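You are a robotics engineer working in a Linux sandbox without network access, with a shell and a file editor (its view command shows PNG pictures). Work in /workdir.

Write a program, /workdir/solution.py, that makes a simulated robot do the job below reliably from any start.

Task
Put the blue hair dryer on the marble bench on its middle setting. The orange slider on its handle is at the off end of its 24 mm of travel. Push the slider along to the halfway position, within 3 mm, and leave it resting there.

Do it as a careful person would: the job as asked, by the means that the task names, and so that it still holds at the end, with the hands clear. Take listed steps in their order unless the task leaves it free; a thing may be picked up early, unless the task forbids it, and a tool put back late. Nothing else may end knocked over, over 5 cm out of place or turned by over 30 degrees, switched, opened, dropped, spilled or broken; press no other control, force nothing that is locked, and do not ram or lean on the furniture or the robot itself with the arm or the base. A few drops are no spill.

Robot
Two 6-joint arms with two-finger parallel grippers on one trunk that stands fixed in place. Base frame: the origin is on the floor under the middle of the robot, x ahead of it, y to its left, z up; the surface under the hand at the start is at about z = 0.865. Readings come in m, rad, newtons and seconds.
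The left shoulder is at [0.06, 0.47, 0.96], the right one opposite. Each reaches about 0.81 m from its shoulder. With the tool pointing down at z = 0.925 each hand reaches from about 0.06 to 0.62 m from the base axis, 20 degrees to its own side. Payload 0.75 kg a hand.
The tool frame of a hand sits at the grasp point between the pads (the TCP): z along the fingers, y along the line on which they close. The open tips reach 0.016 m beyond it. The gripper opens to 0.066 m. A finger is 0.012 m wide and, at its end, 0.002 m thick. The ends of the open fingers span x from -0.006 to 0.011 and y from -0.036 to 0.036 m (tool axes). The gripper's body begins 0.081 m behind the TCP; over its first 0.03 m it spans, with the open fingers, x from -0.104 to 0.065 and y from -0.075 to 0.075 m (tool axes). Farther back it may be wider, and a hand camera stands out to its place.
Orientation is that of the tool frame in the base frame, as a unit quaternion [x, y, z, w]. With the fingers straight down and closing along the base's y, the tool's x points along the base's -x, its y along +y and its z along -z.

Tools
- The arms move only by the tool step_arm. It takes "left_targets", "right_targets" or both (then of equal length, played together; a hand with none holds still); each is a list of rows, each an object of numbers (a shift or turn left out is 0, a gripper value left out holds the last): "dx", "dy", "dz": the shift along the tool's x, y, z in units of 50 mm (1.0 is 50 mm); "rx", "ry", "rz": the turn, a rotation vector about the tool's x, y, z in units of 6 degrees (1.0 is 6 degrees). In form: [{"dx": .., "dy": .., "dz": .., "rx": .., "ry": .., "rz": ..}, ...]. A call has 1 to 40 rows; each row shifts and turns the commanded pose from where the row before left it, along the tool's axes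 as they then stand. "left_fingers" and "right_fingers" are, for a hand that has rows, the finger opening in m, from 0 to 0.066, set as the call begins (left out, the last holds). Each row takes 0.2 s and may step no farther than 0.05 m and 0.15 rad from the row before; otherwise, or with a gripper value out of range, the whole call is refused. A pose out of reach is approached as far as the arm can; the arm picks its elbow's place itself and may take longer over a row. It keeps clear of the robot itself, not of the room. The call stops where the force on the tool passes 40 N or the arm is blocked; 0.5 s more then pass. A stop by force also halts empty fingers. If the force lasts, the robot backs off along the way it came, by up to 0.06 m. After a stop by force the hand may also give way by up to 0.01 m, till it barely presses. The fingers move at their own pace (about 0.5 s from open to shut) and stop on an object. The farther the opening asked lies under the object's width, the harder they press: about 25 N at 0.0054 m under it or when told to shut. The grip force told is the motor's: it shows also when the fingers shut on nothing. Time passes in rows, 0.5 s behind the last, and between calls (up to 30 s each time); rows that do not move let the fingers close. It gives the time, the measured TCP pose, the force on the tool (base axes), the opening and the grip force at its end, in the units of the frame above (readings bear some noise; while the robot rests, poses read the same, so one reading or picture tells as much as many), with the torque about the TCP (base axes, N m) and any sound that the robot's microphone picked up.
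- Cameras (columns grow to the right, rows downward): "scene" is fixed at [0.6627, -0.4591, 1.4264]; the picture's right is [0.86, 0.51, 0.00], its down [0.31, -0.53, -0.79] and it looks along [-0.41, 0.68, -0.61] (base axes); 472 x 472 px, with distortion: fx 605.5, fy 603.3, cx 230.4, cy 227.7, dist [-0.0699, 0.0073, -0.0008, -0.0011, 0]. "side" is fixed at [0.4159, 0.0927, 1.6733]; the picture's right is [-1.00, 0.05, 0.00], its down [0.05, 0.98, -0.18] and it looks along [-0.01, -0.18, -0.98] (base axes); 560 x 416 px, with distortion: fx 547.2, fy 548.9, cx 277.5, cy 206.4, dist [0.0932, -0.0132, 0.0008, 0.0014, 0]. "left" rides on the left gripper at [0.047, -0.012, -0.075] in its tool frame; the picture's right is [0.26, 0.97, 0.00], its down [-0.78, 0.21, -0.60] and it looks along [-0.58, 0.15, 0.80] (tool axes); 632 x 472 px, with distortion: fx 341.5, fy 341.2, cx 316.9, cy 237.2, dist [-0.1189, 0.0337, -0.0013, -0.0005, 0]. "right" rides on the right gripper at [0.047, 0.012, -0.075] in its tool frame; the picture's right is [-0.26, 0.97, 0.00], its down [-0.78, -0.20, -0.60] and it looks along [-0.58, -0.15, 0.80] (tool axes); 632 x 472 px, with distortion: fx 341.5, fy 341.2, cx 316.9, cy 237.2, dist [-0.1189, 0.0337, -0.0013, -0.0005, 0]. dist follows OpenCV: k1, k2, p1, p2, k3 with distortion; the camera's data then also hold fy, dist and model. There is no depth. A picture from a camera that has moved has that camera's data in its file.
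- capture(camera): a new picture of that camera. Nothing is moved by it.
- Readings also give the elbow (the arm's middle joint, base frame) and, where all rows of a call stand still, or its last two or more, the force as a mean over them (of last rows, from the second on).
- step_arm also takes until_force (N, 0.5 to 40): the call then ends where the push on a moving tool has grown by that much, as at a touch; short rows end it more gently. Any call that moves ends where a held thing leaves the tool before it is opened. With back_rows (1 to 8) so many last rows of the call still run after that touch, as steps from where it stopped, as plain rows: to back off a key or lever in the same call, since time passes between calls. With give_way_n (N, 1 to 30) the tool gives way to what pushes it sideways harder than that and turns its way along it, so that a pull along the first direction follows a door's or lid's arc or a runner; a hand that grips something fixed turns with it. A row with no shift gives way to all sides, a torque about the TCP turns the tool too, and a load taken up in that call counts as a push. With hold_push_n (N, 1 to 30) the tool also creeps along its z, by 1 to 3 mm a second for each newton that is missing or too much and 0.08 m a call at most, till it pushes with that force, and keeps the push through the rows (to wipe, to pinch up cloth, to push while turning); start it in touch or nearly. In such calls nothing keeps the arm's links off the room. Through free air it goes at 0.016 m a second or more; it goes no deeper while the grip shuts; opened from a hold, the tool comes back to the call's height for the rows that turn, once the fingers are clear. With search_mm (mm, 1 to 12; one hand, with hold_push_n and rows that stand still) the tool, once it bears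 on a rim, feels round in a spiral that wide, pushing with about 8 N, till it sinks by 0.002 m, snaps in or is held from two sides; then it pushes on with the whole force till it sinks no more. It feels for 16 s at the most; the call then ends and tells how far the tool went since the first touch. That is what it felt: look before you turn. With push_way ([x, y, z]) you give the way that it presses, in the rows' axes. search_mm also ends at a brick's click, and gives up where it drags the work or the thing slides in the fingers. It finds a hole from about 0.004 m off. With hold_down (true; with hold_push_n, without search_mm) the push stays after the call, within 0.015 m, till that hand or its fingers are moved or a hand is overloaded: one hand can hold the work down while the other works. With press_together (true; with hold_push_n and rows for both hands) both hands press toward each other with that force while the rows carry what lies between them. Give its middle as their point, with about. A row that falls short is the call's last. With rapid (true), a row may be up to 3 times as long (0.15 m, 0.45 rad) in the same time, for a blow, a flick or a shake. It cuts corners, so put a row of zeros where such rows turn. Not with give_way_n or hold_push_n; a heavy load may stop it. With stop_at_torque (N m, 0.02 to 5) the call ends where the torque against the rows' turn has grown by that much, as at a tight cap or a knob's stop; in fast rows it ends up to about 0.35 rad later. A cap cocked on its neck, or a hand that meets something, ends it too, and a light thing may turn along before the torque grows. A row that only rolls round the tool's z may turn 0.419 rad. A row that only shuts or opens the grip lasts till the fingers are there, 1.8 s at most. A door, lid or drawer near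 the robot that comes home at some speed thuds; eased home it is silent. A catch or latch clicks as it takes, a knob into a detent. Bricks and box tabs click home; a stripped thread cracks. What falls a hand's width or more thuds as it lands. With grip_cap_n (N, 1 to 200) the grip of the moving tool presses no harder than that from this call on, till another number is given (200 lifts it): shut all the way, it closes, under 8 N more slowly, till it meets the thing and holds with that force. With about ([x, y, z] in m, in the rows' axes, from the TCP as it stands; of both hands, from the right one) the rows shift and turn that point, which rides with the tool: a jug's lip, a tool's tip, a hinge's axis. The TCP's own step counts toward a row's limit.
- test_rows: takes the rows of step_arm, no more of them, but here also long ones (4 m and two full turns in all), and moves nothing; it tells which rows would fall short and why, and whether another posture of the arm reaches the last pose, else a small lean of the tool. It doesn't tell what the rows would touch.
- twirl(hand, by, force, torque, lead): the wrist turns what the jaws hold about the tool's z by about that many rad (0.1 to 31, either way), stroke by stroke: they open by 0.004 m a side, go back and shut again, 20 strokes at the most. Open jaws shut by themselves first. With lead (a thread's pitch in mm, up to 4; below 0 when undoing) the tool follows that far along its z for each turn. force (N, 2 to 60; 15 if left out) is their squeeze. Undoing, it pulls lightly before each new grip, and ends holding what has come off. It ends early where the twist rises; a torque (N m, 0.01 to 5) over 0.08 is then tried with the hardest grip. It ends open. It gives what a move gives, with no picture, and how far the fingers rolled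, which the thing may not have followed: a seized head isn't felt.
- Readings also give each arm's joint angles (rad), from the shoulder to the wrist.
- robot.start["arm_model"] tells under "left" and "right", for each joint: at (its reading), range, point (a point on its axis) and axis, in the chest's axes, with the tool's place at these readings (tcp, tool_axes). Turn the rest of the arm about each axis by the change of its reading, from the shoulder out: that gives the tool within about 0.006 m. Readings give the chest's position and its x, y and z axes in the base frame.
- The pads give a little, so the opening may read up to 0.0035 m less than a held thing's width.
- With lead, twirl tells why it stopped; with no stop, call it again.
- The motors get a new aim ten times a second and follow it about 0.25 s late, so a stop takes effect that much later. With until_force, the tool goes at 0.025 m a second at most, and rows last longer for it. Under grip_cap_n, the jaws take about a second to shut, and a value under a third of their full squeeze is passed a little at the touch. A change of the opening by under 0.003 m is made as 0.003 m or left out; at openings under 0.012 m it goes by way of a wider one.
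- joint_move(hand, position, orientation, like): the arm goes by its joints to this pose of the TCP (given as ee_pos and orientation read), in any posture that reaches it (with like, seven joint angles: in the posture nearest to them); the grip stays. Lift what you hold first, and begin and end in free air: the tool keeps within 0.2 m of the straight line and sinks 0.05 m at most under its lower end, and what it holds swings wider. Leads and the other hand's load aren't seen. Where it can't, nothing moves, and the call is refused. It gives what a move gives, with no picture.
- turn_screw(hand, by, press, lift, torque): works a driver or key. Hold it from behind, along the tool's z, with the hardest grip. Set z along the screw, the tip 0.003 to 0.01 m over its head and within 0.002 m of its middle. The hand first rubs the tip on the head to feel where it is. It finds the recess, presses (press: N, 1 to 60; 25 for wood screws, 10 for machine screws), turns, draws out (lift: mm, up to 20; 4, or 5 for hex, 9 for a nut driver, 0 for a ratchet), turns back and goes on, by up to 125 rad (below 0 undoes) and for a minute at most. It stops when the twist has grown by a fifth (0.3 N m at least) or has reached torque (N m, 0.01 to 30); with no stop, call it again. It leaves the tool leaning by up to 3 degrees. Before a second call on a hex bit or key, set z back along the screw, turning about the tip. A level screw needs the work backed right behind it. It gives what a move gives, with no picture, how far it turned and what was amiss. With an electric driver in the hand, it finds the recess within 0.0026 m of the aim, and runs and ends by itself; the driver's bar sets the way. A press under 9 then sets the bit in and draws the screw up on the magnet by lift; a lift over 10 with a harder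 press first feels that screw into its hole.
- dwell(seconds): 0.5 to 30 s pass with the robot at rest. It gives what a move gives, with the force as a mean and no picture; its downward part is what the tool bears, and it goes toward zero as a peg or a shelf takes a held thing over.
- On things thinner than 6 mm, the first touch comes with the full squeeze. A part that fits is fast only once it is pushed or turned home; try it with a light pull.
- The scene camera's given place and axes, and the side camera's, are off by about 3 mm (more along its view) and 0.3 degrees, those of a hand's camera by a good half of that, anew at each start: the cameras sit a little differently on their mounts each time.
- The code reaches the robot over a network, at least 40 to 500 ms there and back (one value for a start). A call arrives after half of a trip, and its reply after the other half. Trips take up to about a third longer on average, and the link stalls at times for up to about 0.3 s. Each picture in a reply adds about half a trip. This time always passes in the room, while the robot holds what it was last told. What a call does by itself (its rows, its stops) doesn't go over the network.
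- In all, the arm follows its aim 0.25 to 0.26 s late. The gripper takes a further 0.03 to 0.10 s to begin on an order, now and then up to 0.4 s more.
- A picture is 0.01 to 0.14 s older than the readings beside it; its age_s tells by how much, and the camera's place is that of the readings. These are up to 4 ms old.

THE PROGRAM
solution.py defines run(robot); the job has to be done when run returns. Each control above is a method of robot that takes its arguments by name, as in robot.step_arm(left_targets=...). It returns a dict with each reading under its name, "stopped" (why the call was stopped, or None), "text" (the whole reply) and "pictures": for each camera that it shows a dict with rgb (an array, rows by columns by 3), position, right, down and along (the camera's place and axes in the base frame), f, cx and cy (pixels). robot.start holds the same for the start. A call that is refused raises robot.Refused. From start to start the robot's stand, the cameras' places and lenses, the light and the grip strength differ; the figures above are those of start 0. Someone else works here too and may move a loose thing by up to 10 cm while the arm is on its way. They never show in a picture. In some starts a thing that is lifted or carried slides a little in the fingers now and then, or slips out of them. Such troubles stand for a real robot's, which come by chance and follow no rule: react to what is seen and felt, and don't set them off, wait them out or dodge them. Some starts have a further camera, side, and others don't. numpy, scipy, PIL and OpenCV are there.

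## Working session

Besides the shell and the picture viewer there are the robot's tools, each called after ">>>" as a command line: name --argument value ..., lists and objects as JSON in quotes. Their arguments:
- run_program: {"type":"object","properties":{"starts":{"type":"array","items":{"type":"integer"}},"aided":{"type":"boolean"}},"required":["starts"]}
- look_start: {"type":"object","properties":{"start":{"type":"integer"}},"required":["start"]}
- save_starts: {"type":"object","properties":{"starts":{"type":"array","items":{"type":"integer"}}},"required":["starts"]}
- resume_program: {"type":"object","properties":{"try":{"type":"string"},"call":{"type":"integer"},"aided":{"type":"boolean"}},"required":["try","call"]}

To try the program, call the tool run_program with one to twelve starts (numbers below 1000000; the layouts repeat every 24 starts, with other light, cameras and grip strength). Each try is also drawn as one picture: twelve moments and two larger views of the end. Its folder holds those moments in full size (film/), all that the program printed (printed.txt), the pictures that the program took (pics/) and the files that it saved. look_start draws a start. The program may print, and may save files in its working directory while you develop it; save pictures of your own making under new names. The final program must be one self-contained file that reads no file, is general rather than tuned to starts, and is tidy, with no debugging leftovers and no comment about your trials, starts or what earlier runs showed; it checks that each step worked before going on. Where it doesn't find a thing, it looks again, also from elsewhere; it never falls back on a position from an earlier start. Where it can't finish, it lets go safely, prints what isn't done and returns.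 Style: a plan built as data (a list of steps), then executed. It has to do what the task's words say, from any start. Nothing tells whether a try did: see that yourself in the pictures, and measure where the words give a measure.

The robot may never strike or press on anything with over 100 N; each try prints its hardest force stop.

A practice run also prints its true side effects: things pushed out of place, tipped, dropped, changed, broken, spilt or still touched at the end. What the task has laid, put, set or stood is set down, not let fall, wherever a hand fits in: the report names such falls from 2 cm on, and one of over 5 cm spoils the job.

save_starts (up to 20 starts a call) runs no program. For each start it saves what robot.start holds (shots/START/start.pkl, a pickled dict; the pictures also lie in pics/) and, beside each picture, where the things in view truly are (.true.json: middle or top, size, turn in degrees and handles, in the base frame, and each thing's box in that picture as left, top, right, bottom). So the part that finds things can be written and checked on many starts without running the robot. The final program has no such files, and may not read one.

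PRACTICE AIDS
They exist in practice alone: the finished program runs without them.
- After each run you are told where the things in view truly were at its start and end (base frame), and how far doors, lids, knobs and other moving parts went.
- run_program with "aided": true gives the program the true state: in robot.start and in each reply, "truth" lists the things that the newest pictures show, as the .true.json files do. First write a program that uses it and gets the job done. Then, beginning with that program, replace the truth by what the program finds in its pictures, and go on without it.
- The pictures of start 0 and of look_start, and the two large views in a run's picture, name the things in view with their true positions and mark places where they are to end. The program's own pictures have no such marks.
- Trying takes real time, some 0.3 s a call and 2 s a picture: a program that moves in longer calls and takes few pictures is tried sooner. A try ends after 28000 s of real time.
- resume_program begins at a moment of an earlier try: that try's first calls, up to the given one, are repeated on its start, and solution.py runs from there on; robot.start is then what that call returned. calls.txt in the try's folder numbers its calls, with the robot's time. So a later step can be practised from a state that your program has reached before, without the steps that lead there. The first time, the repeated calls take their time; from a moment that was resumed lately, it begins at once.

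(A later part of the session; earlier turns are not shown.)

View /workdir/m_scene0.png

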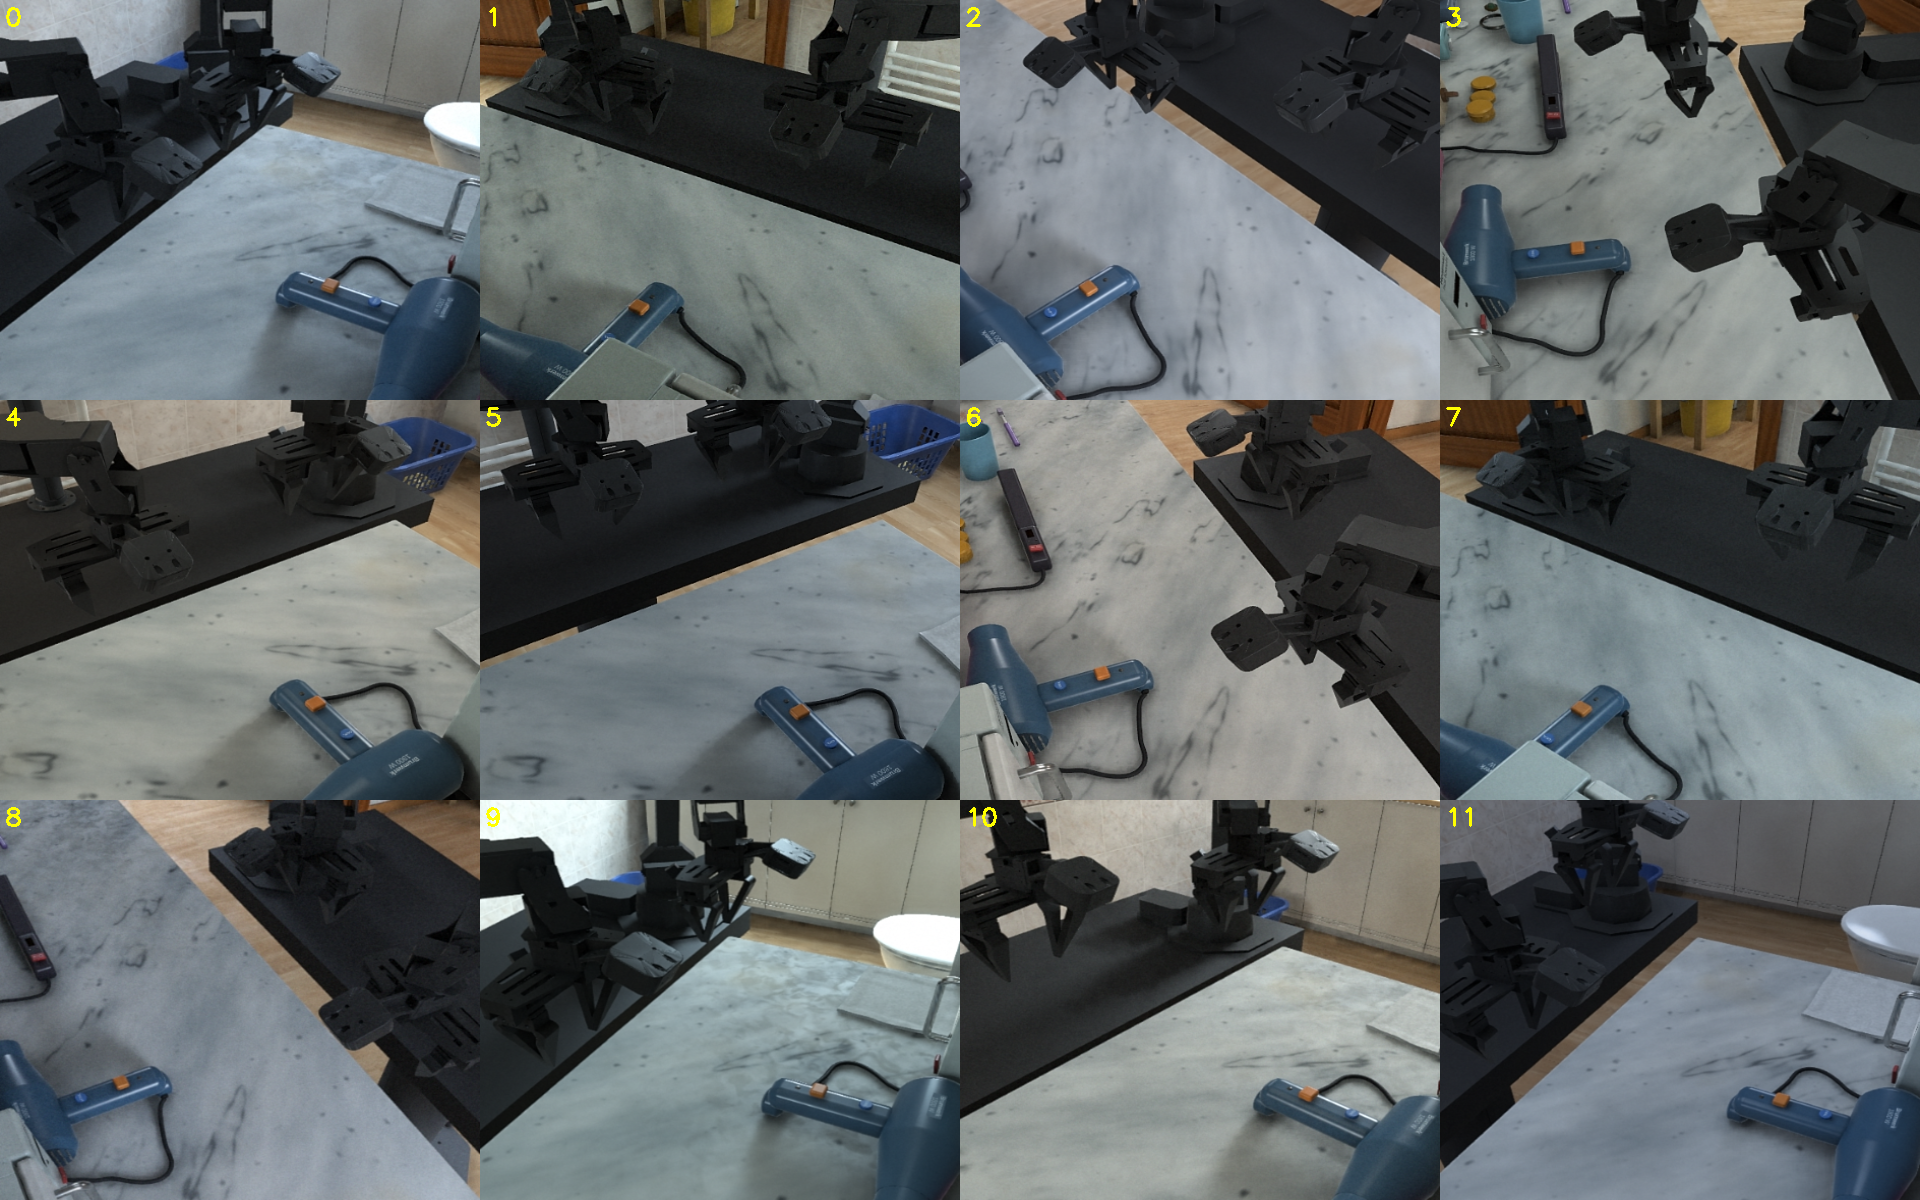

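View /workdir/m_side0.png

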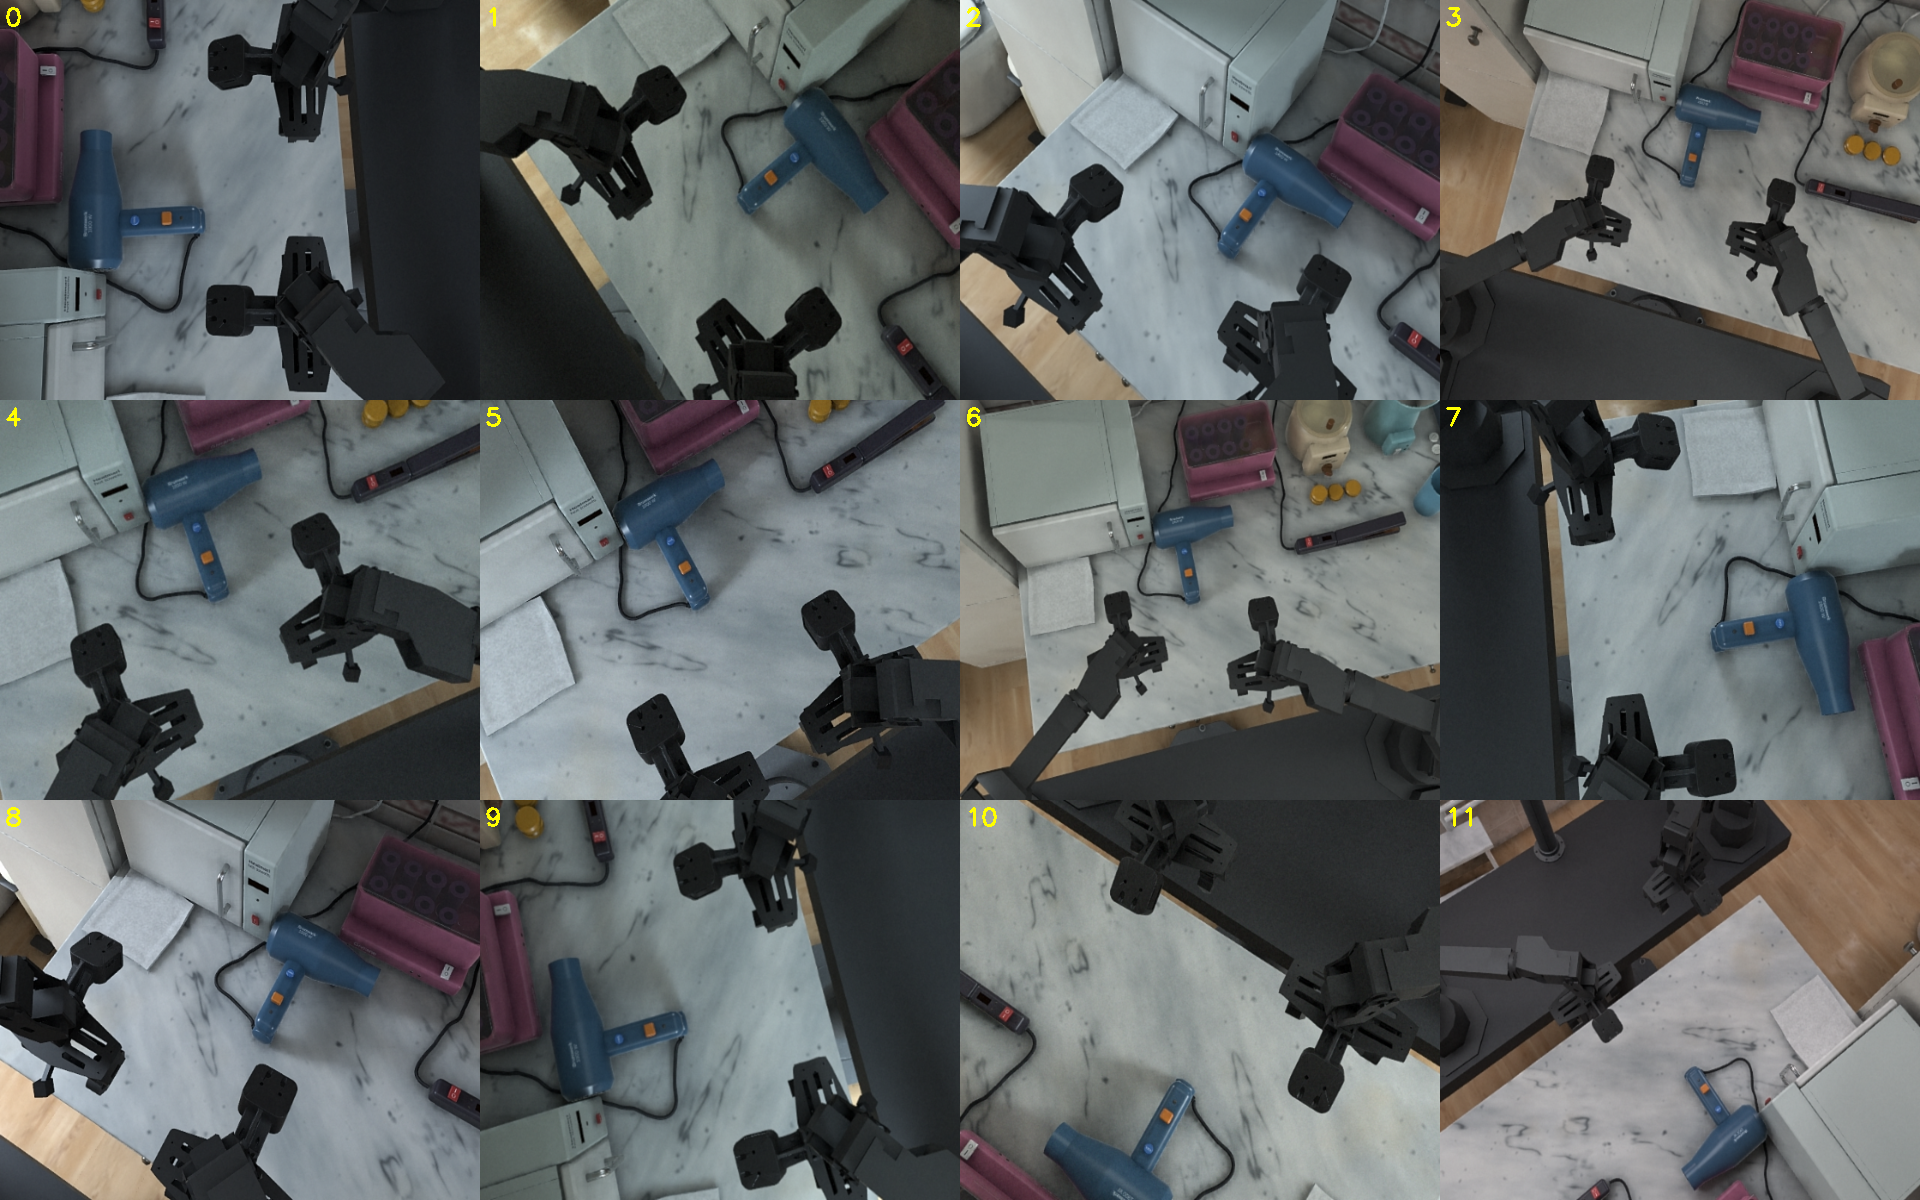

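```bash
cd /workdir; cat > zoom.py <<'E'
import pickle,json,glob,numpy as np,cv2
ims=[]
for s,cam in [(0,'scene'),(1,'scene'),(3,'scene'),(4,'scene'),(9,'scene'),(11,'scene'),(0,'side'),(7,'side'),(10,'side')]:
    d=pickle.load(open(f'shots/{s}/start.pkl','rb'))
    T={t['name']:t for t in json.load(open(f'shots/{s}/pics/000_{cam}.true.json'))['things']}
    b=T['hair dryer switch']['box'];c=((b[0]+b[2])/2,(b[1]+b[3])/2)
    im=cv2.getRectSubPix(d['pictures'][cam]['rgb'],(150,120),c)
    ims.append(cv2.resize(im,None,fx=4,fy=4,interpolation=cv2.INTER_CUBIC))
cv2.imwrite('z.png',np.vstack([np.hstack(ims[i*3:i*3+3]) for i in range(3)])[...,::-1])
E
python3 zoom.py; cat shots/3/pics/000_side.true.json
```

```text
{"time_s": 0.0, "things": [{"name": "hair dryer switch", "centre": [0.523, -0.025, 0.926], "handles": [[0.523, -0.025, 0.928]], "moves": "slides", "axis": [1.0, 0.0, 0.0], "now": 0.0, "shut_open": [0.0, 0.024], "box": [289, 159, 300, 169]}, {"name": "hair straightener switch", "centre": [0.539, -0.337, 0.903], "handles": [[0.54, -0.337, 0.906]], "moves": "turns", "axis": [0.0, 1.0, 0.0], "pivot": [0.54, -0.337, 0.9], "now": -0.0, "shut_open": [0.0, 18.0], "box": [439, 189, 449, 201]}, {"name": "hair dryer cool button", "centre": [0.574, -0.025, 0.924], "handles": [[0.574, -0.025, 0.926]], "moves": "slides", "axis": [0.0, 0.0, -1.0], "now": -0.0, "shut_open": [0.0, 0.003], "box": [297, 137, 305, 144]}, {"name": "hair straightener", "centre": [0.54, -0.445, 0.882], "size": [0.27, 0.032, 0.034], "yaw": -90.0, "tilt": 0, "foot_top_z": [0.865, 0.899], "box": [426, 185, 557, 233]}, {"name": "hot towel cabinet switch", "centre": [0.628, 0.075, 0.93], "handles": [[0.625, 0.075, 0.93]], "moves": "turns", "axis": [0.0, 1.0, 0.0], "pivot": [0.631, 0.075, 0.93], "now": -0.0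, "shut_open": [0.0, 18.0], "box": [256, 100, 264, 105]}, {"name": "hair dryer", "centre": [0.573, -0.06, 0.907], "size": [0.2, 0.218, 0.084], "yaw": -90.0, "tilt": 0, "foot_top_z": [0.865, 0.949], "box": [274, 85, 375, 196]}, {"name": "white flannel", "centre": [0.556, 0.297, 0.868], "corners": [[0.635, 0.373, 0.869], [0.478, 0.381, 0.868], [0.473, 0.224, 0.869], [0.63, 0.217, 0.87]], "top_z": 0.871, "own_corners": [[0.478, 0.381, 0.868], [0.473, 0.224, 0.869], [0.63, 0.217, 0.87], [0.635, 0.373, 0.869]], "lies_open": 1.0, "box": [104, 73, 198, 162]}, {"name": "hot towel cabinet door", "centre": [0.64, 0.239, 0.974], "handles": [[0.604, 0.135, 0.975]], "moves": "turns", "axis": [0.0, 0.0, -1.0], "pivot": [0.634, 0.373, 0.865], "now": 0.0, "shut_open": [0.0, 105.0], "box": [97, 28, 248, 108]}, {"name": "hair straightener jaw", "centre": [0.54, -0.495, 0.905], "handles": [[0.54, -0.49, 0.911]], "moves": "turns", "axis": [1.0, 0.0, 0.0], "pivot": [0.54, -0.412, 0.883], "now": -0.0, "shut_open": [0.0, 10.0], "box": [476, 198, 565, 231]}, {"name": "heated roller set switch", "centre": [0.719, -0.262, 0.909], "handles": [[0.72, -0.262, 0.912]], "moves": "turns", "axis": [0.0, 1.0, 0.0], "pivot": [0.72, -0.262, 0.906], "now": -0.0, "shut_open": [0.0, 18.0], "box": [424, 96, 434, 109]}, {"name": "wax disc", "centre": [0.655, -0.4, 0.886], "size": [0.042, 0.042, 0.014], "yaw": -90.0, "tilt": 0, "foot_top_z": [0.879, 0.893], "box": [473, 140, 495, 160]}, {"name": "wax disc", "centre": [0.655, -0.4, 0.872], "size": [0.042, 0.042, 0.014], "yaw": -90.0, "tilt": 0, "foot_top_z": [0.865, 0.879], "box": [470, 144, 485, 162]}, {"name": "wax disc", "centre": [0.655, -0.447, 0.872], "size": [0.042, 0.042, 0.014], "yaw": -90.0, "tilt": 0, "foot_top_z": [0.865, 0.879], "box": [493, 146, 515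, 167]}, {"name": "heated roller", "centre": [0.772, -0.18, 0.939], "size": [0.034, 0.032, 0.06], "yaw": 70.0, "tilt": 0, "foot_top_z": [0.909, 0.969], "box": [388, 49, 412, 73]}, {"name": "heated roller", "centre": [0.772, -0.222, 0.939], "size": [0.032, 0.03, 0.06], "yaw": 150.0, "tilt": 0, "foot_top_z": [0.909, 0.969], "box": [408, 55, 432, 77]}, {"name": "heated roller", "centre": [0.772, -0.138, 0.939], "size": [0.036, 0.034, 0.06], "yaw": -10.0, "tilt": 0, "foot_top_z": [0.909, 0.969], "box": [368, 44, 390, 69]}]}
```

View /workdir/z.png

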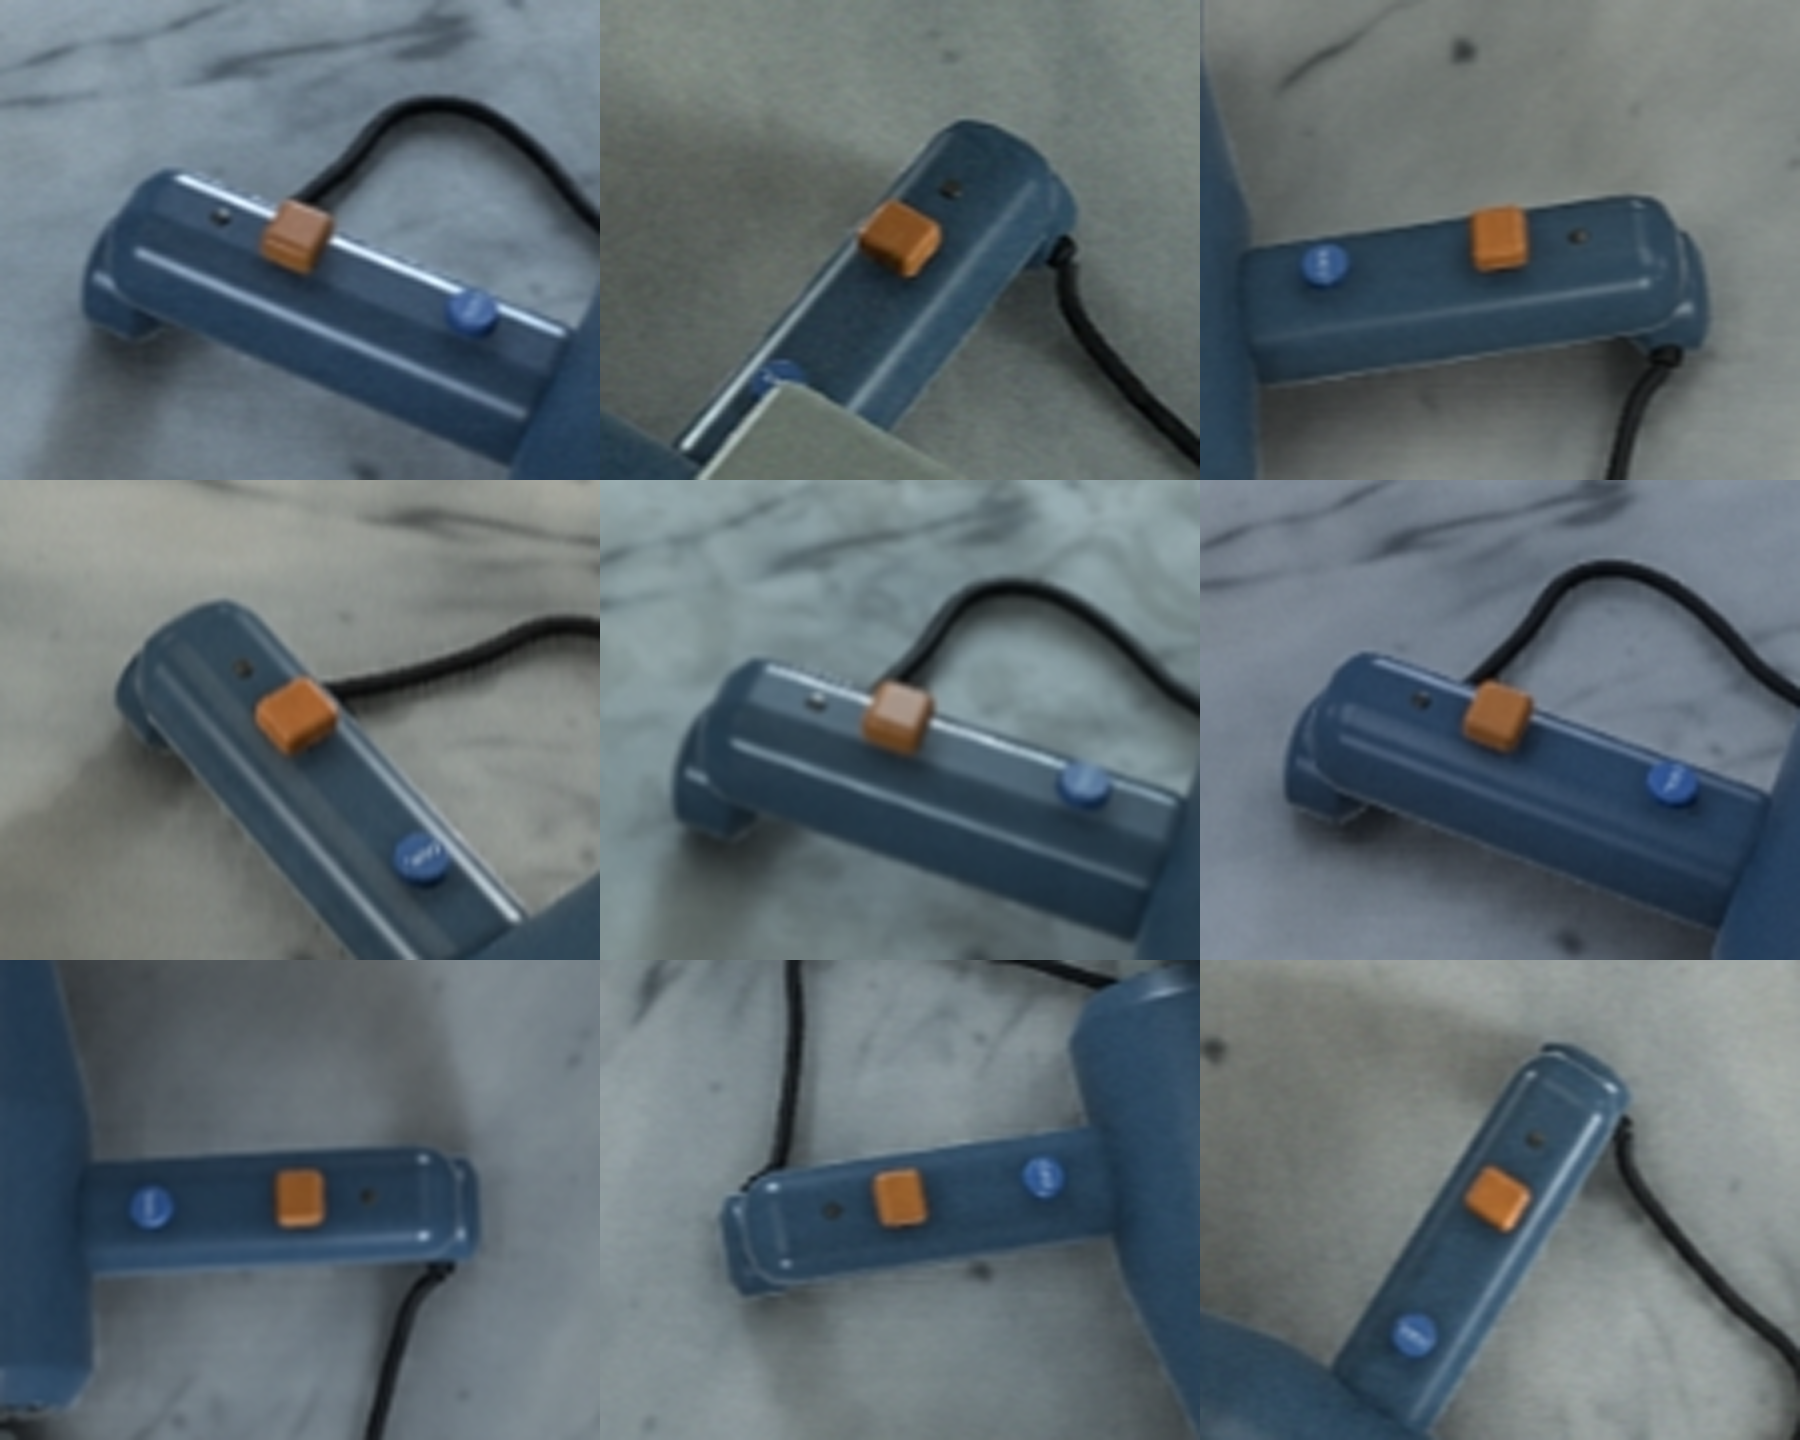

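```bash
cd /workdir; mkdir -p dev; cat > dev/lib.py <<'E'
import numpy as np, pickle, time
from scipy.spatial.transform import Rotation as Rot
np.set_printoptions(precision=4,suppress=True,linewidth=150)
def aim(az,tilt,roll=0):
    """tool axes: fingers tilted from straight down toward azimuth az (deg)"""
    R0=np.diag([-1.,1,-1])
    return Rot.from_euler('z',az,degrees=True).as_matrix()@Rot.from_euler('y',-tilt,degrees=True).as_matrix()@R0@Rot.from_euler('z',roll,degrees=True).as_matrix()
def pose(r,h):
    return np.array(r[h+'_ee_pos']),Rot.from_quat(r[h+'_orientation']).as_matrix()
def rows_between(p0,R0,p1,R1,step=0.03,turn=0.12,n=None):
    rv=Rot.from_matrix(R0.T@R1).as_rotvec()
    n=n or int(max(1,np.ceil(np.linalg.norm(p1-p0)/step),np.ceil(np.linalg.norm(rv)/turn)))
    rows=[];R=R0.copy();d=(p1-p0)/n;dr=Rot.from_rotvec(rv/n).as_matrix()
    for i in range(n):
        s=R.T@d/0.05;t=np.degrees(rv/n)/6
        rows.append(dict(zip(('dx','dy','dz','rx','ry','rz'),map(float,[*s,*t]))));R=R@dr
    return rows
class Rig:
    def __init__(s,robot):
        s.robot=robot;s.r=robot.start;s.cmd={h:pose(s.r,h) for h in('left','right')};s.log=[]
        s.truth={t['name']:t for t in s.r.get('truth',[])} if isinstance(s.r.get('truth'),list) else {}
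    def note(s,r,tag=''):
        s.log.append((tag,r,dict(s.cmd)))
        if 'left_ee_pos' in r: s.r=r
        for t in r.get('truth',[]) or []: s.truth[t['name']]=t
        return r
    def go(s,h,p=None,R=None,step=0.03,turn=0.12,tail=0,show=True,**kw):
        p0,R0=s.cmd[h];p=p0 if p is None else np.array(p,float);R=R0 if R is None else R
        rows=rows_between(p0,R0,p,R,step,turn)+[{'dx':0.}]*tail
        r=s.robot.step_arm(**{h+'_targets':rows},**kw);s.cmd[h]=(p,R);s.note(r,'go')
        if show: s.show(h)
        return r
    def show(s,h):
        r=s.r;p,R=pose(r,h);pc,Rc=s.cmd[h]
        print(f"t={r['time_s']:.1f} {h} cmd",pc,'meas',p,'err mm',np.round((p-pc)*1e3,1),'rot',np.round(np.degrees(Rot.from_matrix(R@Rc.T).as_rotvec()),1),'F',r[h+'_ft_force'],'w',r[h+'_grip_width'],r['stopped'],list(r.get('pictures',{})))
    def cap(s,c):
        return s.note(s.robot.capture(camera=c),'cap')
    def save(s):
        pickle.dump(s.log,open('log.pkl','wb'))
E
cat > dev/e1.py <<'E'
def run(robot):
    g=Rig(robot)
    print(type(robot.start.get('truth')),str(robot.start.get('truth'))[:300])
    print([a for a in dir(robot) if not a.startswith('_')])
    r=g.go('right',right_fingers=0.0,tail=3); print(r['text']); print(r.keys())
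    r=g.cap('right'); print(r['text']); print(r.keys())
    sw=np.array(g.truth['hair dryer switch']['centre'])
    for az,tilt,roll in [(0,0,0),(0,30,0),(0,45,0),(20,45,0),(40,45,0),(0,45,180),(20,45,180),(0,45,90),(0,45,-90)]:
        p0,R0=g.cmd['right']
        rows=rows_between(p0,R0,sw+[0,0,0.02],aim(az,tilt,roll),0.04,0.14)
        print(az,tilt,roll,robot.test_rows(right_targets=rows)['text'])
    g.go('right',sw+[-0.06,-0.02,0.09],aim(20,40))
    g.go('right',tail=3)
    g.go('right',tail=3)
    g.cap('right');g.cap('scene');g.cap('side')
    g.go('right',sw+[-0.02,0,0.04],aim(20,40))
    g.cap('right');g.cap('scene');g.cap('side')
    for d in [(0.002,0,0)]*5+[(-0.002,0,0)]*5+[(0,0.002,0)]*5+[(0,0,0.002)]*5+[(0,0,-0.002)]*5:
        g.go('right',g.cmd['right'][0]+d)
    g.save()
E
cat dev/lib.py dev/e1.py > solution.py
```

```text
(no output)
```

>>> run_program --starts '[0]' --aided true

```text
start 0: the program ran to its end; ended at 28 s after 46 calls; force stops 0; side effects: none; picture: runs/003_start0/film.png
truly, at the start (base frame, m): hair dryer switch middle [0.523, -0.025, 0.926], slid to 0.0 (shut 0.0, open 0.024); hair dryer cool button middle [0.574, -0.025, 0.924], slid to -0.0 (shut 0.0, open 0.003); hot towel cabinet switch middle [0.628, 0.075, 0.93], turned to -0.0 degrees (shut 0.0, open 18.0); hair straightener switch middle [0.539, -0.337, 0.903], turned to -0.0 degrees (shut 0.0, open 18.0); white flannel middle [0.556, 0.297, 0.868], its own corners [[0.478, 0.381, 0.868], [0.473, 0.224, 0.869], [0.63, 0.217, 0.87], [0.635, 0.373, 0.869]], 100% lying open; hot towel cabinet door middle [0.64, 0.239, 0.974], turned to 0.0 degrees (shut 0.0, open 105.0); hair dryer middle [0.573, -0.06, 0.907], turned -90.0 degrees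; hair straightener middle [0.54, -0.445, 0.882], turned -90.0 degrees; hair straightener jaw middle [0.54, -0.495, 0.905], turned to -0.0 degrees (shut 0.0, open 10.0); heated roller set switch middle [0.719, -0.262, 0.909], turned to -0.0 degrees (shut 0.0, open 18.0); wax disc middle [0.655, -0.4, 0.886], turned -90.0 degrees; hot towel cabinet middle [0.761, 0.21, 0.97], turned -90.0 degrees; wax disc middle [0.655, -0.4, 0.872], turned -90.0 degrees
truly, at the end (base frame, m): hair dryer switch middle [0.523, -0.025, 0.926], slid to 0.0 (shut 0.0, open 0.024); hair dryer cool button middle [0.574, -0.025, 0.924], slid to -0.0 (shut 0.0, open 0.003); hair dryer middle [0.573, -0.06, 0.907], turned -90.0 degrees; hot towel cabinet switch middle [0.628, 0.075, 0.93], turned to -0.0 degrees (shut 0.0, open 18.0); hair dryer cord middle [0.758, -0.019, 0.888]; heated roller middle [0.772, -0.096, 0.939], turned -90.0 degrees; hot towel cabinet door middle [0.64, 0.239, 0.974], turned to 0.0 degrees (shut 0.0, open 105.0); heated roller middle [0.772, -0.138, 0.939], turned -10.0 degrees; heated roller middle [0.772, -0.18, 0.939], turned 70.0 degrees; hot towel cabinet middle [0.761, 0.21, 0.97], turned -90.0 degrees; hair straightener switch middle [0.539, -0.337, 0.903], turned to -0.0 degrees (shut 0.0, open 18.0); white flannel middle [0.556, 0.297, 0.868], its own corners [[0.478, 0.381, 0.868], [0.473, 0.224, 0.869], [0.63, 0.217, 0.87], [0.635, 0.373, 0.869]], 100% lying open; heated roller set switch middle [0.719, -0.262, 0.909], turned to -0.0 degrees (shut 0.0, open 18.0); heated roller middle [0.828, -0.096, 0.939], turned -50.0 degrees; heated roller set lid middle [0.799, -0.18, 0.983], turned to -0.0 degrees (shut 0.0, open 98.0); heated roller set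 middle [0.785, -0.18, 0.921], turned -90.0 degrees
truly, parts that move: hair dryer switch slides from 0 (shut) to 24 (open) mm: 0 at the start, 0 to 0 on the way, 0 at the end; hair dryer cool button slides from 0 (shut) to 3 (open) mm: -0 at the start, -0 to -0 on the way, -0 at the end; hot towel cabinet switch turns from 0 (shut) to 18 (open) degrees: -0 at the start, -0 to -0 on the way, -0 at the end; hair straightener switch turns from 0 (shut) to 18 (open) degrees: -0 at the start, -0 to -0 on the way, -0 at the end; hot towel cabinet door turns from 0 (shut) to 105 (open) degrees: 0 at the start, 0 to 0 on the way, 0 at the end; hair straightener jaw turns from 0 (shut) to 10 (open) degrees: -0 at the start, -0 to -0 on the way, -0 at the end; heated roller set switch turns from 0 (shut) to 18 (open) degrees: -0 at the start, -0 to -0 on the way, -0 at the end; heated roller set lid turns from 0 (shut) to 98 (open) degrees: -0 at the start, -0 to -0 on the way, -0 at the end
615] err mm [ 0.9 -0.3 -4.5] rot [-0.3  0.5 -0.2] F [10.0, 11.9, 3.4] w 0.0 None []
t=16.1 right cmd [ 0.503 -0.025  0.966] meas [ 0.5036 -0.0249  0.9582] err mm [ 0.6  0.1 -7.8] rot [-0.5  0.7 -0.2] F [12.2, 13.1, 4.0] w 0.0 None []
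t=16.9 right cmd [ 0.503 -0.023  0.966] meas [ 0.5034 -0.0248  0.9581] err mm [ 0.4 -1.8 -7.9] rot [-0.5  0.6 -0.3] F [-2.1, -3.8, -2.8] w 0.0 None []
t=17.6 right cmd [ 0.503 -0.021  0.966] meas [ 0.5028 -0.0231  0.9602] err mm [-0.2 -2.1 -5.8] rot [-0.5  0.5 -0.1] F [-10.7, -14.3, -5.2] w 0.0 None []
t=18.4 right cmd [ 0.503 -0.019  0.966] meas [ 0.5031 -0.0211  0.9653] err mm [ 0.1 -2.1 -0.7] rot [-0.2  0.3 -0.2] F [-12.8, -17.7, -4.4] w 0.0 None []
t=19.1 right cmd [ 0.503 -0.017  0.966] meas [ 0.5024 -0.0192  0.9674] err mm [-0.6 -2.2  1.4] rot [ 0.1  0.1 -0. ] F [-14.6, -19.9, -3.5] w 0.0 None []
t=19.9 right cmd [ 0.503 -0.015  0.966] meas [ 0.503  -0.0167  0.968 ] err mm [ 0.  -1.7  2. ] rot [ 0.1  0.  -0.1] F [-14.7, -20.2, -3.4] w 0.0 None []
t=20.6 right cmd [ 0.503 -0.015  0.968] meas [ 0.5024 -0.0162  0.9689] err mm [-0.6 -1.2  0.9] rot [ 0.1  0.  -0.1] F [-14.0, -19.5, -4.0] w 0.0 None []
t=21.4 right cmd [ 0.503 -0.015  0.97 ] meas [ 0.5023 -0.0165  0.9692] err mm [-0.7 -1.5 -0.8] rot [-0.   0.1 -0.1] F [-13.5, -19.1, -4.0] w 0.0 None []
t=22.1 right cmd [ 0.503 -0.015  0.972] meas [ 0.5019 -0.0168  0.9699] err mm [-1.1 -1.8 -2.1] rot [-0.3  0.2 -0.2] F [-11.8, -16.1, -5.0] w 0.0 None []
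t=22.9 right cmd [ 0.503 -0.015  0.974] meas [ 0.5023 -0.0163  0.9719] err mm [-0.7 -1.3 -2.1] rot [-0.1  0.2 -0.2] F [-13.8, -17.4, -6.0] w 0.0 None []
t=23.8 right cmd [ 0.503 -0.015  0.976] meas [ 0.502  -0.0164  0.9727] err mm [-1.  -1.4 -3.3] rot [-0.3  0.3 -0.2] F [-12.8, -16.3, -5.9] w 0.0 None []
t=24.5 right cmd [ 0.503 -0.015  0.974] meas [ 0.5023 -0.0156  0.9743] err mm [-0.7 -0.6  0.3] rot [-0.1  0.2 -0.2] F [-4.0, -5.8, 1.3] w 0.0 None []
t=25.3 right cmd [ 0.503 -0.015  0.972] meas [ 0.5026 -0.0151  0.9746] err mm [-0.4 -0.1  2.6] rot [ 0.1  0.1 -0.2] F [-0.3, -2.2, 3.6] w 0.0 None []
t=26.0 right cmd [ 0.503 -0.015  0.97 ] meas [ 0.5028 -0.0148  0.9739] err mm [-0.2  0.2  3.9] rot [ 0.3  0.  -0.2] F [3.9, 4.9, 5.4] w 0.0 None []
t=26.9 right cmd [ 0.503 -0.015  0.968] meas [ 0.503  -0.0145  0.9735] err mm [0.  0.5 5.5] rot [ 0.4 -0.1 -0.1] F [4.7, 5.5, 6.6] w 0.0 None []
t=27.6 right cmd [ 0.503 -0.015  0.966] meas [ 0.5031 -0.0143  0.9727] err mm [0.1 0.7 6.7] rot [ 0.4 -0.2 -0.2] F [4.2, 4.3, 6.4] w 0.0 None []
```

```bash
cd /workdir/runs/003_start0; ls . pics film; cat printed.txt | cut -c1-420
```

```text
.:
calls.txt
film
film.png
log.pkl
pics
printed.txt
solution.py

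film:
00_0s.png
01_6s.png
02_6s.png
03_7s.png
04_8s.png
05_8s.png
06_14s.png
07_14s.png
08_19s.png
09_25s.png
10_25s.png
11_28s.png

pics:
000_left.json
000_left.png
000_right.json
000_right.png
000_scene.json
000_scene.png
000_side.json
000_side.png
002_right.json
002_right.png
016_right.json
016_right.png
017_scene.json
017_scene.png
018_side.json
018_side.png
020_right.json
020_right.png
021_scene.json
021_scene.png
022_side.json
022_side.png
<class 'list'> [{'name': 'hair dryer switch', 'centre': [0.523, -0.025, 0.926], 'handles': [[0.523, -0.025, 0.928]], 'moves': 'slides', 'axis': [1.0, 0.0, 0.0], 'now': 0.0, 'shut_open': [0.0, 0.024]}, {'name': 'hair dryer cool button', 'centre': [0.574, -0.025, 0.924], 'handles': [[0.574, -0.025, 0.926]], 'moves':
['Refused', 'start']
t=1.8 right cmd [ 0.3217 -0.1476  1.0333] meas [ 0.3216 -0.1476  1.0333] err mm [-0.1  0.   0. ] rot [0. 0. 0.] F [-0.5, 0.0, -0.5] w 0.0 None []
time_s: 1.8
left_ee_pos: [0.3369, 0.1096, 1.0323]
left_orientation: [0.0, 1.0, 0.003, -0.003]
left_ft_force: [6.0, -6.2, 5.7]
left_mean force: [5.2, -7.05, 5.34]
left_torque: [0.38, 0.17, -0.01]
left_grip_width: 0.0661
left_gripper_force: 0.0
left_joint angles: [0.915, 0.342, 0.0, 1.199, 0.003, 1.611, 0.913]
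left_elbow: [0.155, 0.346, 1.223]
right_ee_pos: [0.3216, -0.1476, 1.0333]
right_orientation: [-0.001, 1.0, -0.004, -0.004]
right_ft_force: [-0.5, 0.0, -0.5]
right_mean force: [-0.77, -0.53, -0.61]
right_torque: [-0.01, -0.19, 0.0]
right_grip_width: 0.0
right_gripper_force: 18.6
right_joint angles: [0.888, 0.197, 0.0, 1.405, 0.003, 1.55, 0.885]
right_elbow: [0.1338, -0.3792, 1.242]
right joints allow a turn about the tool's z of: [2.094, -3.84]
chest position: [0.0, 0.0, 0.9602]
chest axes: [[1.0, 0.0, 0.0], [0.0, 1.0, 0.0], [0.0, 0.0, 1.0]]
dict_keys(['stopped', 'text', 'time_s', 'left_ee_pos', 'left_orientation', 'left_ft_force', 'left_mean force', 'left_torque', 'left_grip_width', 'left_gripper_force', 'left_joint angles', 'left_elbow', 'right_ee_pos', 'right_orientation', 'right_ft_force', 'right_mean force', 'right_torque', 'right_grip_width', 'right_gripper_force', 'right_joint angles', 'right_elbow', "right joints allow a turn about the tool's z o
taken
dict_keys(['stopped', 'text', 'taken', 'truth', 'pictures'])
0 0 0 right hand would fall short: row 5, 6, 7 (row 5: the arm is stretched; short by 0.014 m and 0.0 rad; no clear posture reaches the last pose from here)
0 30 0 every row is in reach
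0 45 0 every row is in reach
20 45 0 every row is in reach
40 45 0 every row is in reach
0 45 180 every row is in reach
20 45 180 right hand would fall short: row 17, 18, 19, 20, 21 (row 17: joint 6 at its end (1 is at the shoulder); short by 0.004 m and 0.052 rad; another posture of the arm reaches the last pose)
0 45 90 every row is in reach
0 45 -90 every row is in reach
t=4.2 right cmd [ 0.463 -0.045  1.016] meas [ 0.46   -0.0486  1.0165] err mm [-3.  -3.6  0.5] rot [-0.3  0.7 -0.3] F [-10.8, -15.2, -3.8] w 0.0 None []
t=5.6 right cmd [ 0.463 -0.045  1.016] meas [ 0.4608 -0.0473  1.0178] err mm [-2.2 -2.3  1.8] rot [-0.1  0.4 -0.2] F [-9.3, -12.6, -2.9] w 0.0 None []
t=7.0 right cmd [ 0.463 -0.045  1.016] meas [ 0.461  -0.0471  1.018 ] err mm [-2.  -2.1  2. ] rot [-0.   0.2 -0.1] F [-8.8, -11.6, -2.1] w 0.0 None []
t=8.3 right cmd [ 0.503 -0.025  0.966] meas [ 0.4988 -0.0272  0.9672] err mm [-4.2 -2.2  1.2] rot [-0.5  0.2  0.1] F [-14.2, -16.1, -2.2] w 0.0 None []
t=9.3 right cmd [ 0.505 -0.025  0.966] meas [ 0.5016 -0.0256  0.9689] err mm [-3.4 -0.6  2.9] rot [-0.1  0.1  0.2] F [-14.6, -17.4, -3.1] w 0.0 None []
t=10.1 right cmd [ 0.507 -0.025  0.966] meas [ 0.5039 -0.0267  0.9681] err mm [-3.1 -1.7  2.1] rot [-0.1  0.1  0.2] F [-15.3, -17.9, -2.8] w 0.0 None []
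t=10.8 right cmd [ 0.509 -0.025  0.966] meas [ 0.506  -0.0258  0.9692] err mm [-3.  -0.8  3.2] rot [-0.1 -0.1  0.2] F [-14.6, -17.8, -4.0] w 0.0 None []
t=11.6 right cmd [ 0.511 -0.025  0.966] meas [ 0.5079 -0.0253  0.9683] err mm [-3.1 -0.3  2.3] rot [-0.1 -0.1  0.2] F [-15.0, -20.0, -4.2] w 0.0 None []
t=12.3 right cmd [ 0.513 -0.025  0.966] meas [ 0.5099 -0.0256  0.9673] err mm [-3.1 -0.6  1.3] rot [-0.1  0.1  0.2] F [-16.1, -19.4, -3.6] w 0.0 None []
t=13.1 right cmd [ 0.511 -0.025  0.966] meas [ 0.51   -0.0255  0.9673] err mm [-1.  -0.5  1.3] rot [-0.1  0.1  0.2] F [-6.7, -9.4, 0.4] w 0.0 None []
t=13.8 right cmd [ 0.509 -0.025  0.966] meas [ 0.5095 -0.0249  0.9672] err mm [0.5 0.1 1.2] rot [0.  0.1 0.1] F [6.3, 7.6, 5.0] w 0.0 None []
t=14.6 right cmd [ 0.507 -0.025  0.966] meas [ 0.5075 -0.0251  0.9645] err mm [ 0.5 -0.1 -1.5] rot [-0.2  0.3 -0.1] F [8.1, 10.8, 5.0] w 0.0 None []
t=15.4 right cmd [ 0.505 -0.025  0.966] meas [ 0.5059 -0.0253  0.9615] err mm [ 0.9 -0.3 -4.5] rot [-0.3  0.5 -0.2] F [10.0, 11.9, 3.4] w 0.0 None []
t=16.1 right cmd [ 0.503 -0.025  0.966] meas [ 0.5036 -0.0249  0.9582] err mm [ 0.6  0.1 -7.8] rot [-0.5  0.7 -0.2] F [12.2, 13.1, 4.0] w 0.0 None []
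t=16.9 right cmd [ 0.503 -0.023  0.966] meas [ 0.5034 -0.0248  0.9581] err mm [ 0.4 -1.8 -7.9] rot [-0.5  0.6 -0.3] F [-2.1, -3.8, -2.8] w 0.0 None []
t=17.6 right cmd [ 0.503 -0.021  0.966] meas [ 0.5028 -0.0231  0.9602] err mm [-0.2 -2.1 -5.8] rot [-0.5  0.5 -0.1] F [-10.7, -14.3, -5.2] w 0.0 None []
t=18.4 right cmd [ 0.503 -0.019  0.966] meas [ 0.5031 -0.0211  0.9653] err mm [ 0.1 -2.1 -0.7] rot [-0.2  0.3 -0.2] F [-12.8, -17.7, -4.4] w 0.0 None []
t=19.1 right cmd [ 0.503 -0.017  0.966] meas [ 0.5024 -0.0192  0.9674] err mm [-0.6 -2.2  1.4] rot [ 0.1  0.1 -0. ] F [-14.6, -19.9, -3.5] w 0.0 None []
t=19.9 right cmd [ 0.503 -0.015  0.966] meas [ 0.503  -0.0167  0.968 ] err mm [ 0.  -1.7  2. ] rot [ 0.1  0.  -0.1] F [-14.7, -20.2, -3.4] w 0.0 None []
t=20.6 right cmd [ 0.503 -0.015  0.968] meas [ 0.5024 -0.0162  0.9689] err mm [-0.6 -1.2  0.9] rot [ 0.1  0.  -0.1] F [-14.0, -19.5, -4.0] w 0.0 None []
t=21.4 right cmd [ 0.503 -0.015  0.97 ] meas [ 0.5023 -0.0165  0.9692] err mm [-0.7 -1.5 -0.8] rot [-0.   0.1 -0.1] F [-13.5, -19.1, -4.0] w 0.0 None []
t=22.1 right cmd [ 0.503 -0.015  0.972] meas [ 0.5019 -0.0168  0.9699] err mm [-1.1 -1.8 -2.1] rot [-0.3  0.2 -0.2] F [-11.8, -16.1, -5.0] w 0.0 None []
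t=22.9 right cmd [ 0.503 -0.015  0.974] meas [ 0.5023 -0.0163  0.9719] err mm [-0.7 -1.3 -2.1] rot [-0.1  0.2 -0.2] F [-13.8, -17.4, -6.0] w 0.0 None []
t=23.8 right cmd [ 0.503 -0.015  0.976] meas [ 0.502  -0.0164  0.9727] err mm [-1.  -1.4 -3.3] rot [-0.3  0.3 -0.2] F [-12.8, -16.3, -5.9] w 0.0 None []
t=24.5 right cmd [ 0.503 -0.015  0.974] meas [ 0.5023 -0.0156  0.9743] err mm [-0.7 -0.6  0.3] rot [-0.1  0.2 -0.2] F [-4.0, -5.8, 1.3] w 0.0 None []
t=25.3 right cmd [ 0.503 -0.015  0.972] meas [ 0.5026 -0.0151  0.9746] err mm [-0.4 -0.1  2.6] rot [ 0.1  0.1 -0.2] F [-0.3, -2.2, 3.6] w 0.0 None []
t=26.0 right cmd [ 0.503 -0.015  0.97 ] meas [ 0.5028 -0.0148  0.9739] err mm [-0.2  0.2  3.9] rot [ 0.3  0.  -0.2] F [3.9, 4.9, 5.4] w 0.0 None []
t=26.9 right cmd [ 0.503 -0.015  0.968] meas [ 0.503  -0.0145  0.9735] err mm [0.  0.5 5.5] rot [ 0.4 -0.1 -0.1] F [4.7, 5.5, 6.6] w 0.0 None []
t=27.6 right cmd [ 0.503 -0.015  0.966] meas [ 0.5031 -0.0143  0.9727] err mm [0.1 0.7 6.7] rot [ 0.4 -0.2 -0.2] F [4.2, 4.3, 6.4] w 0.0 None []
```

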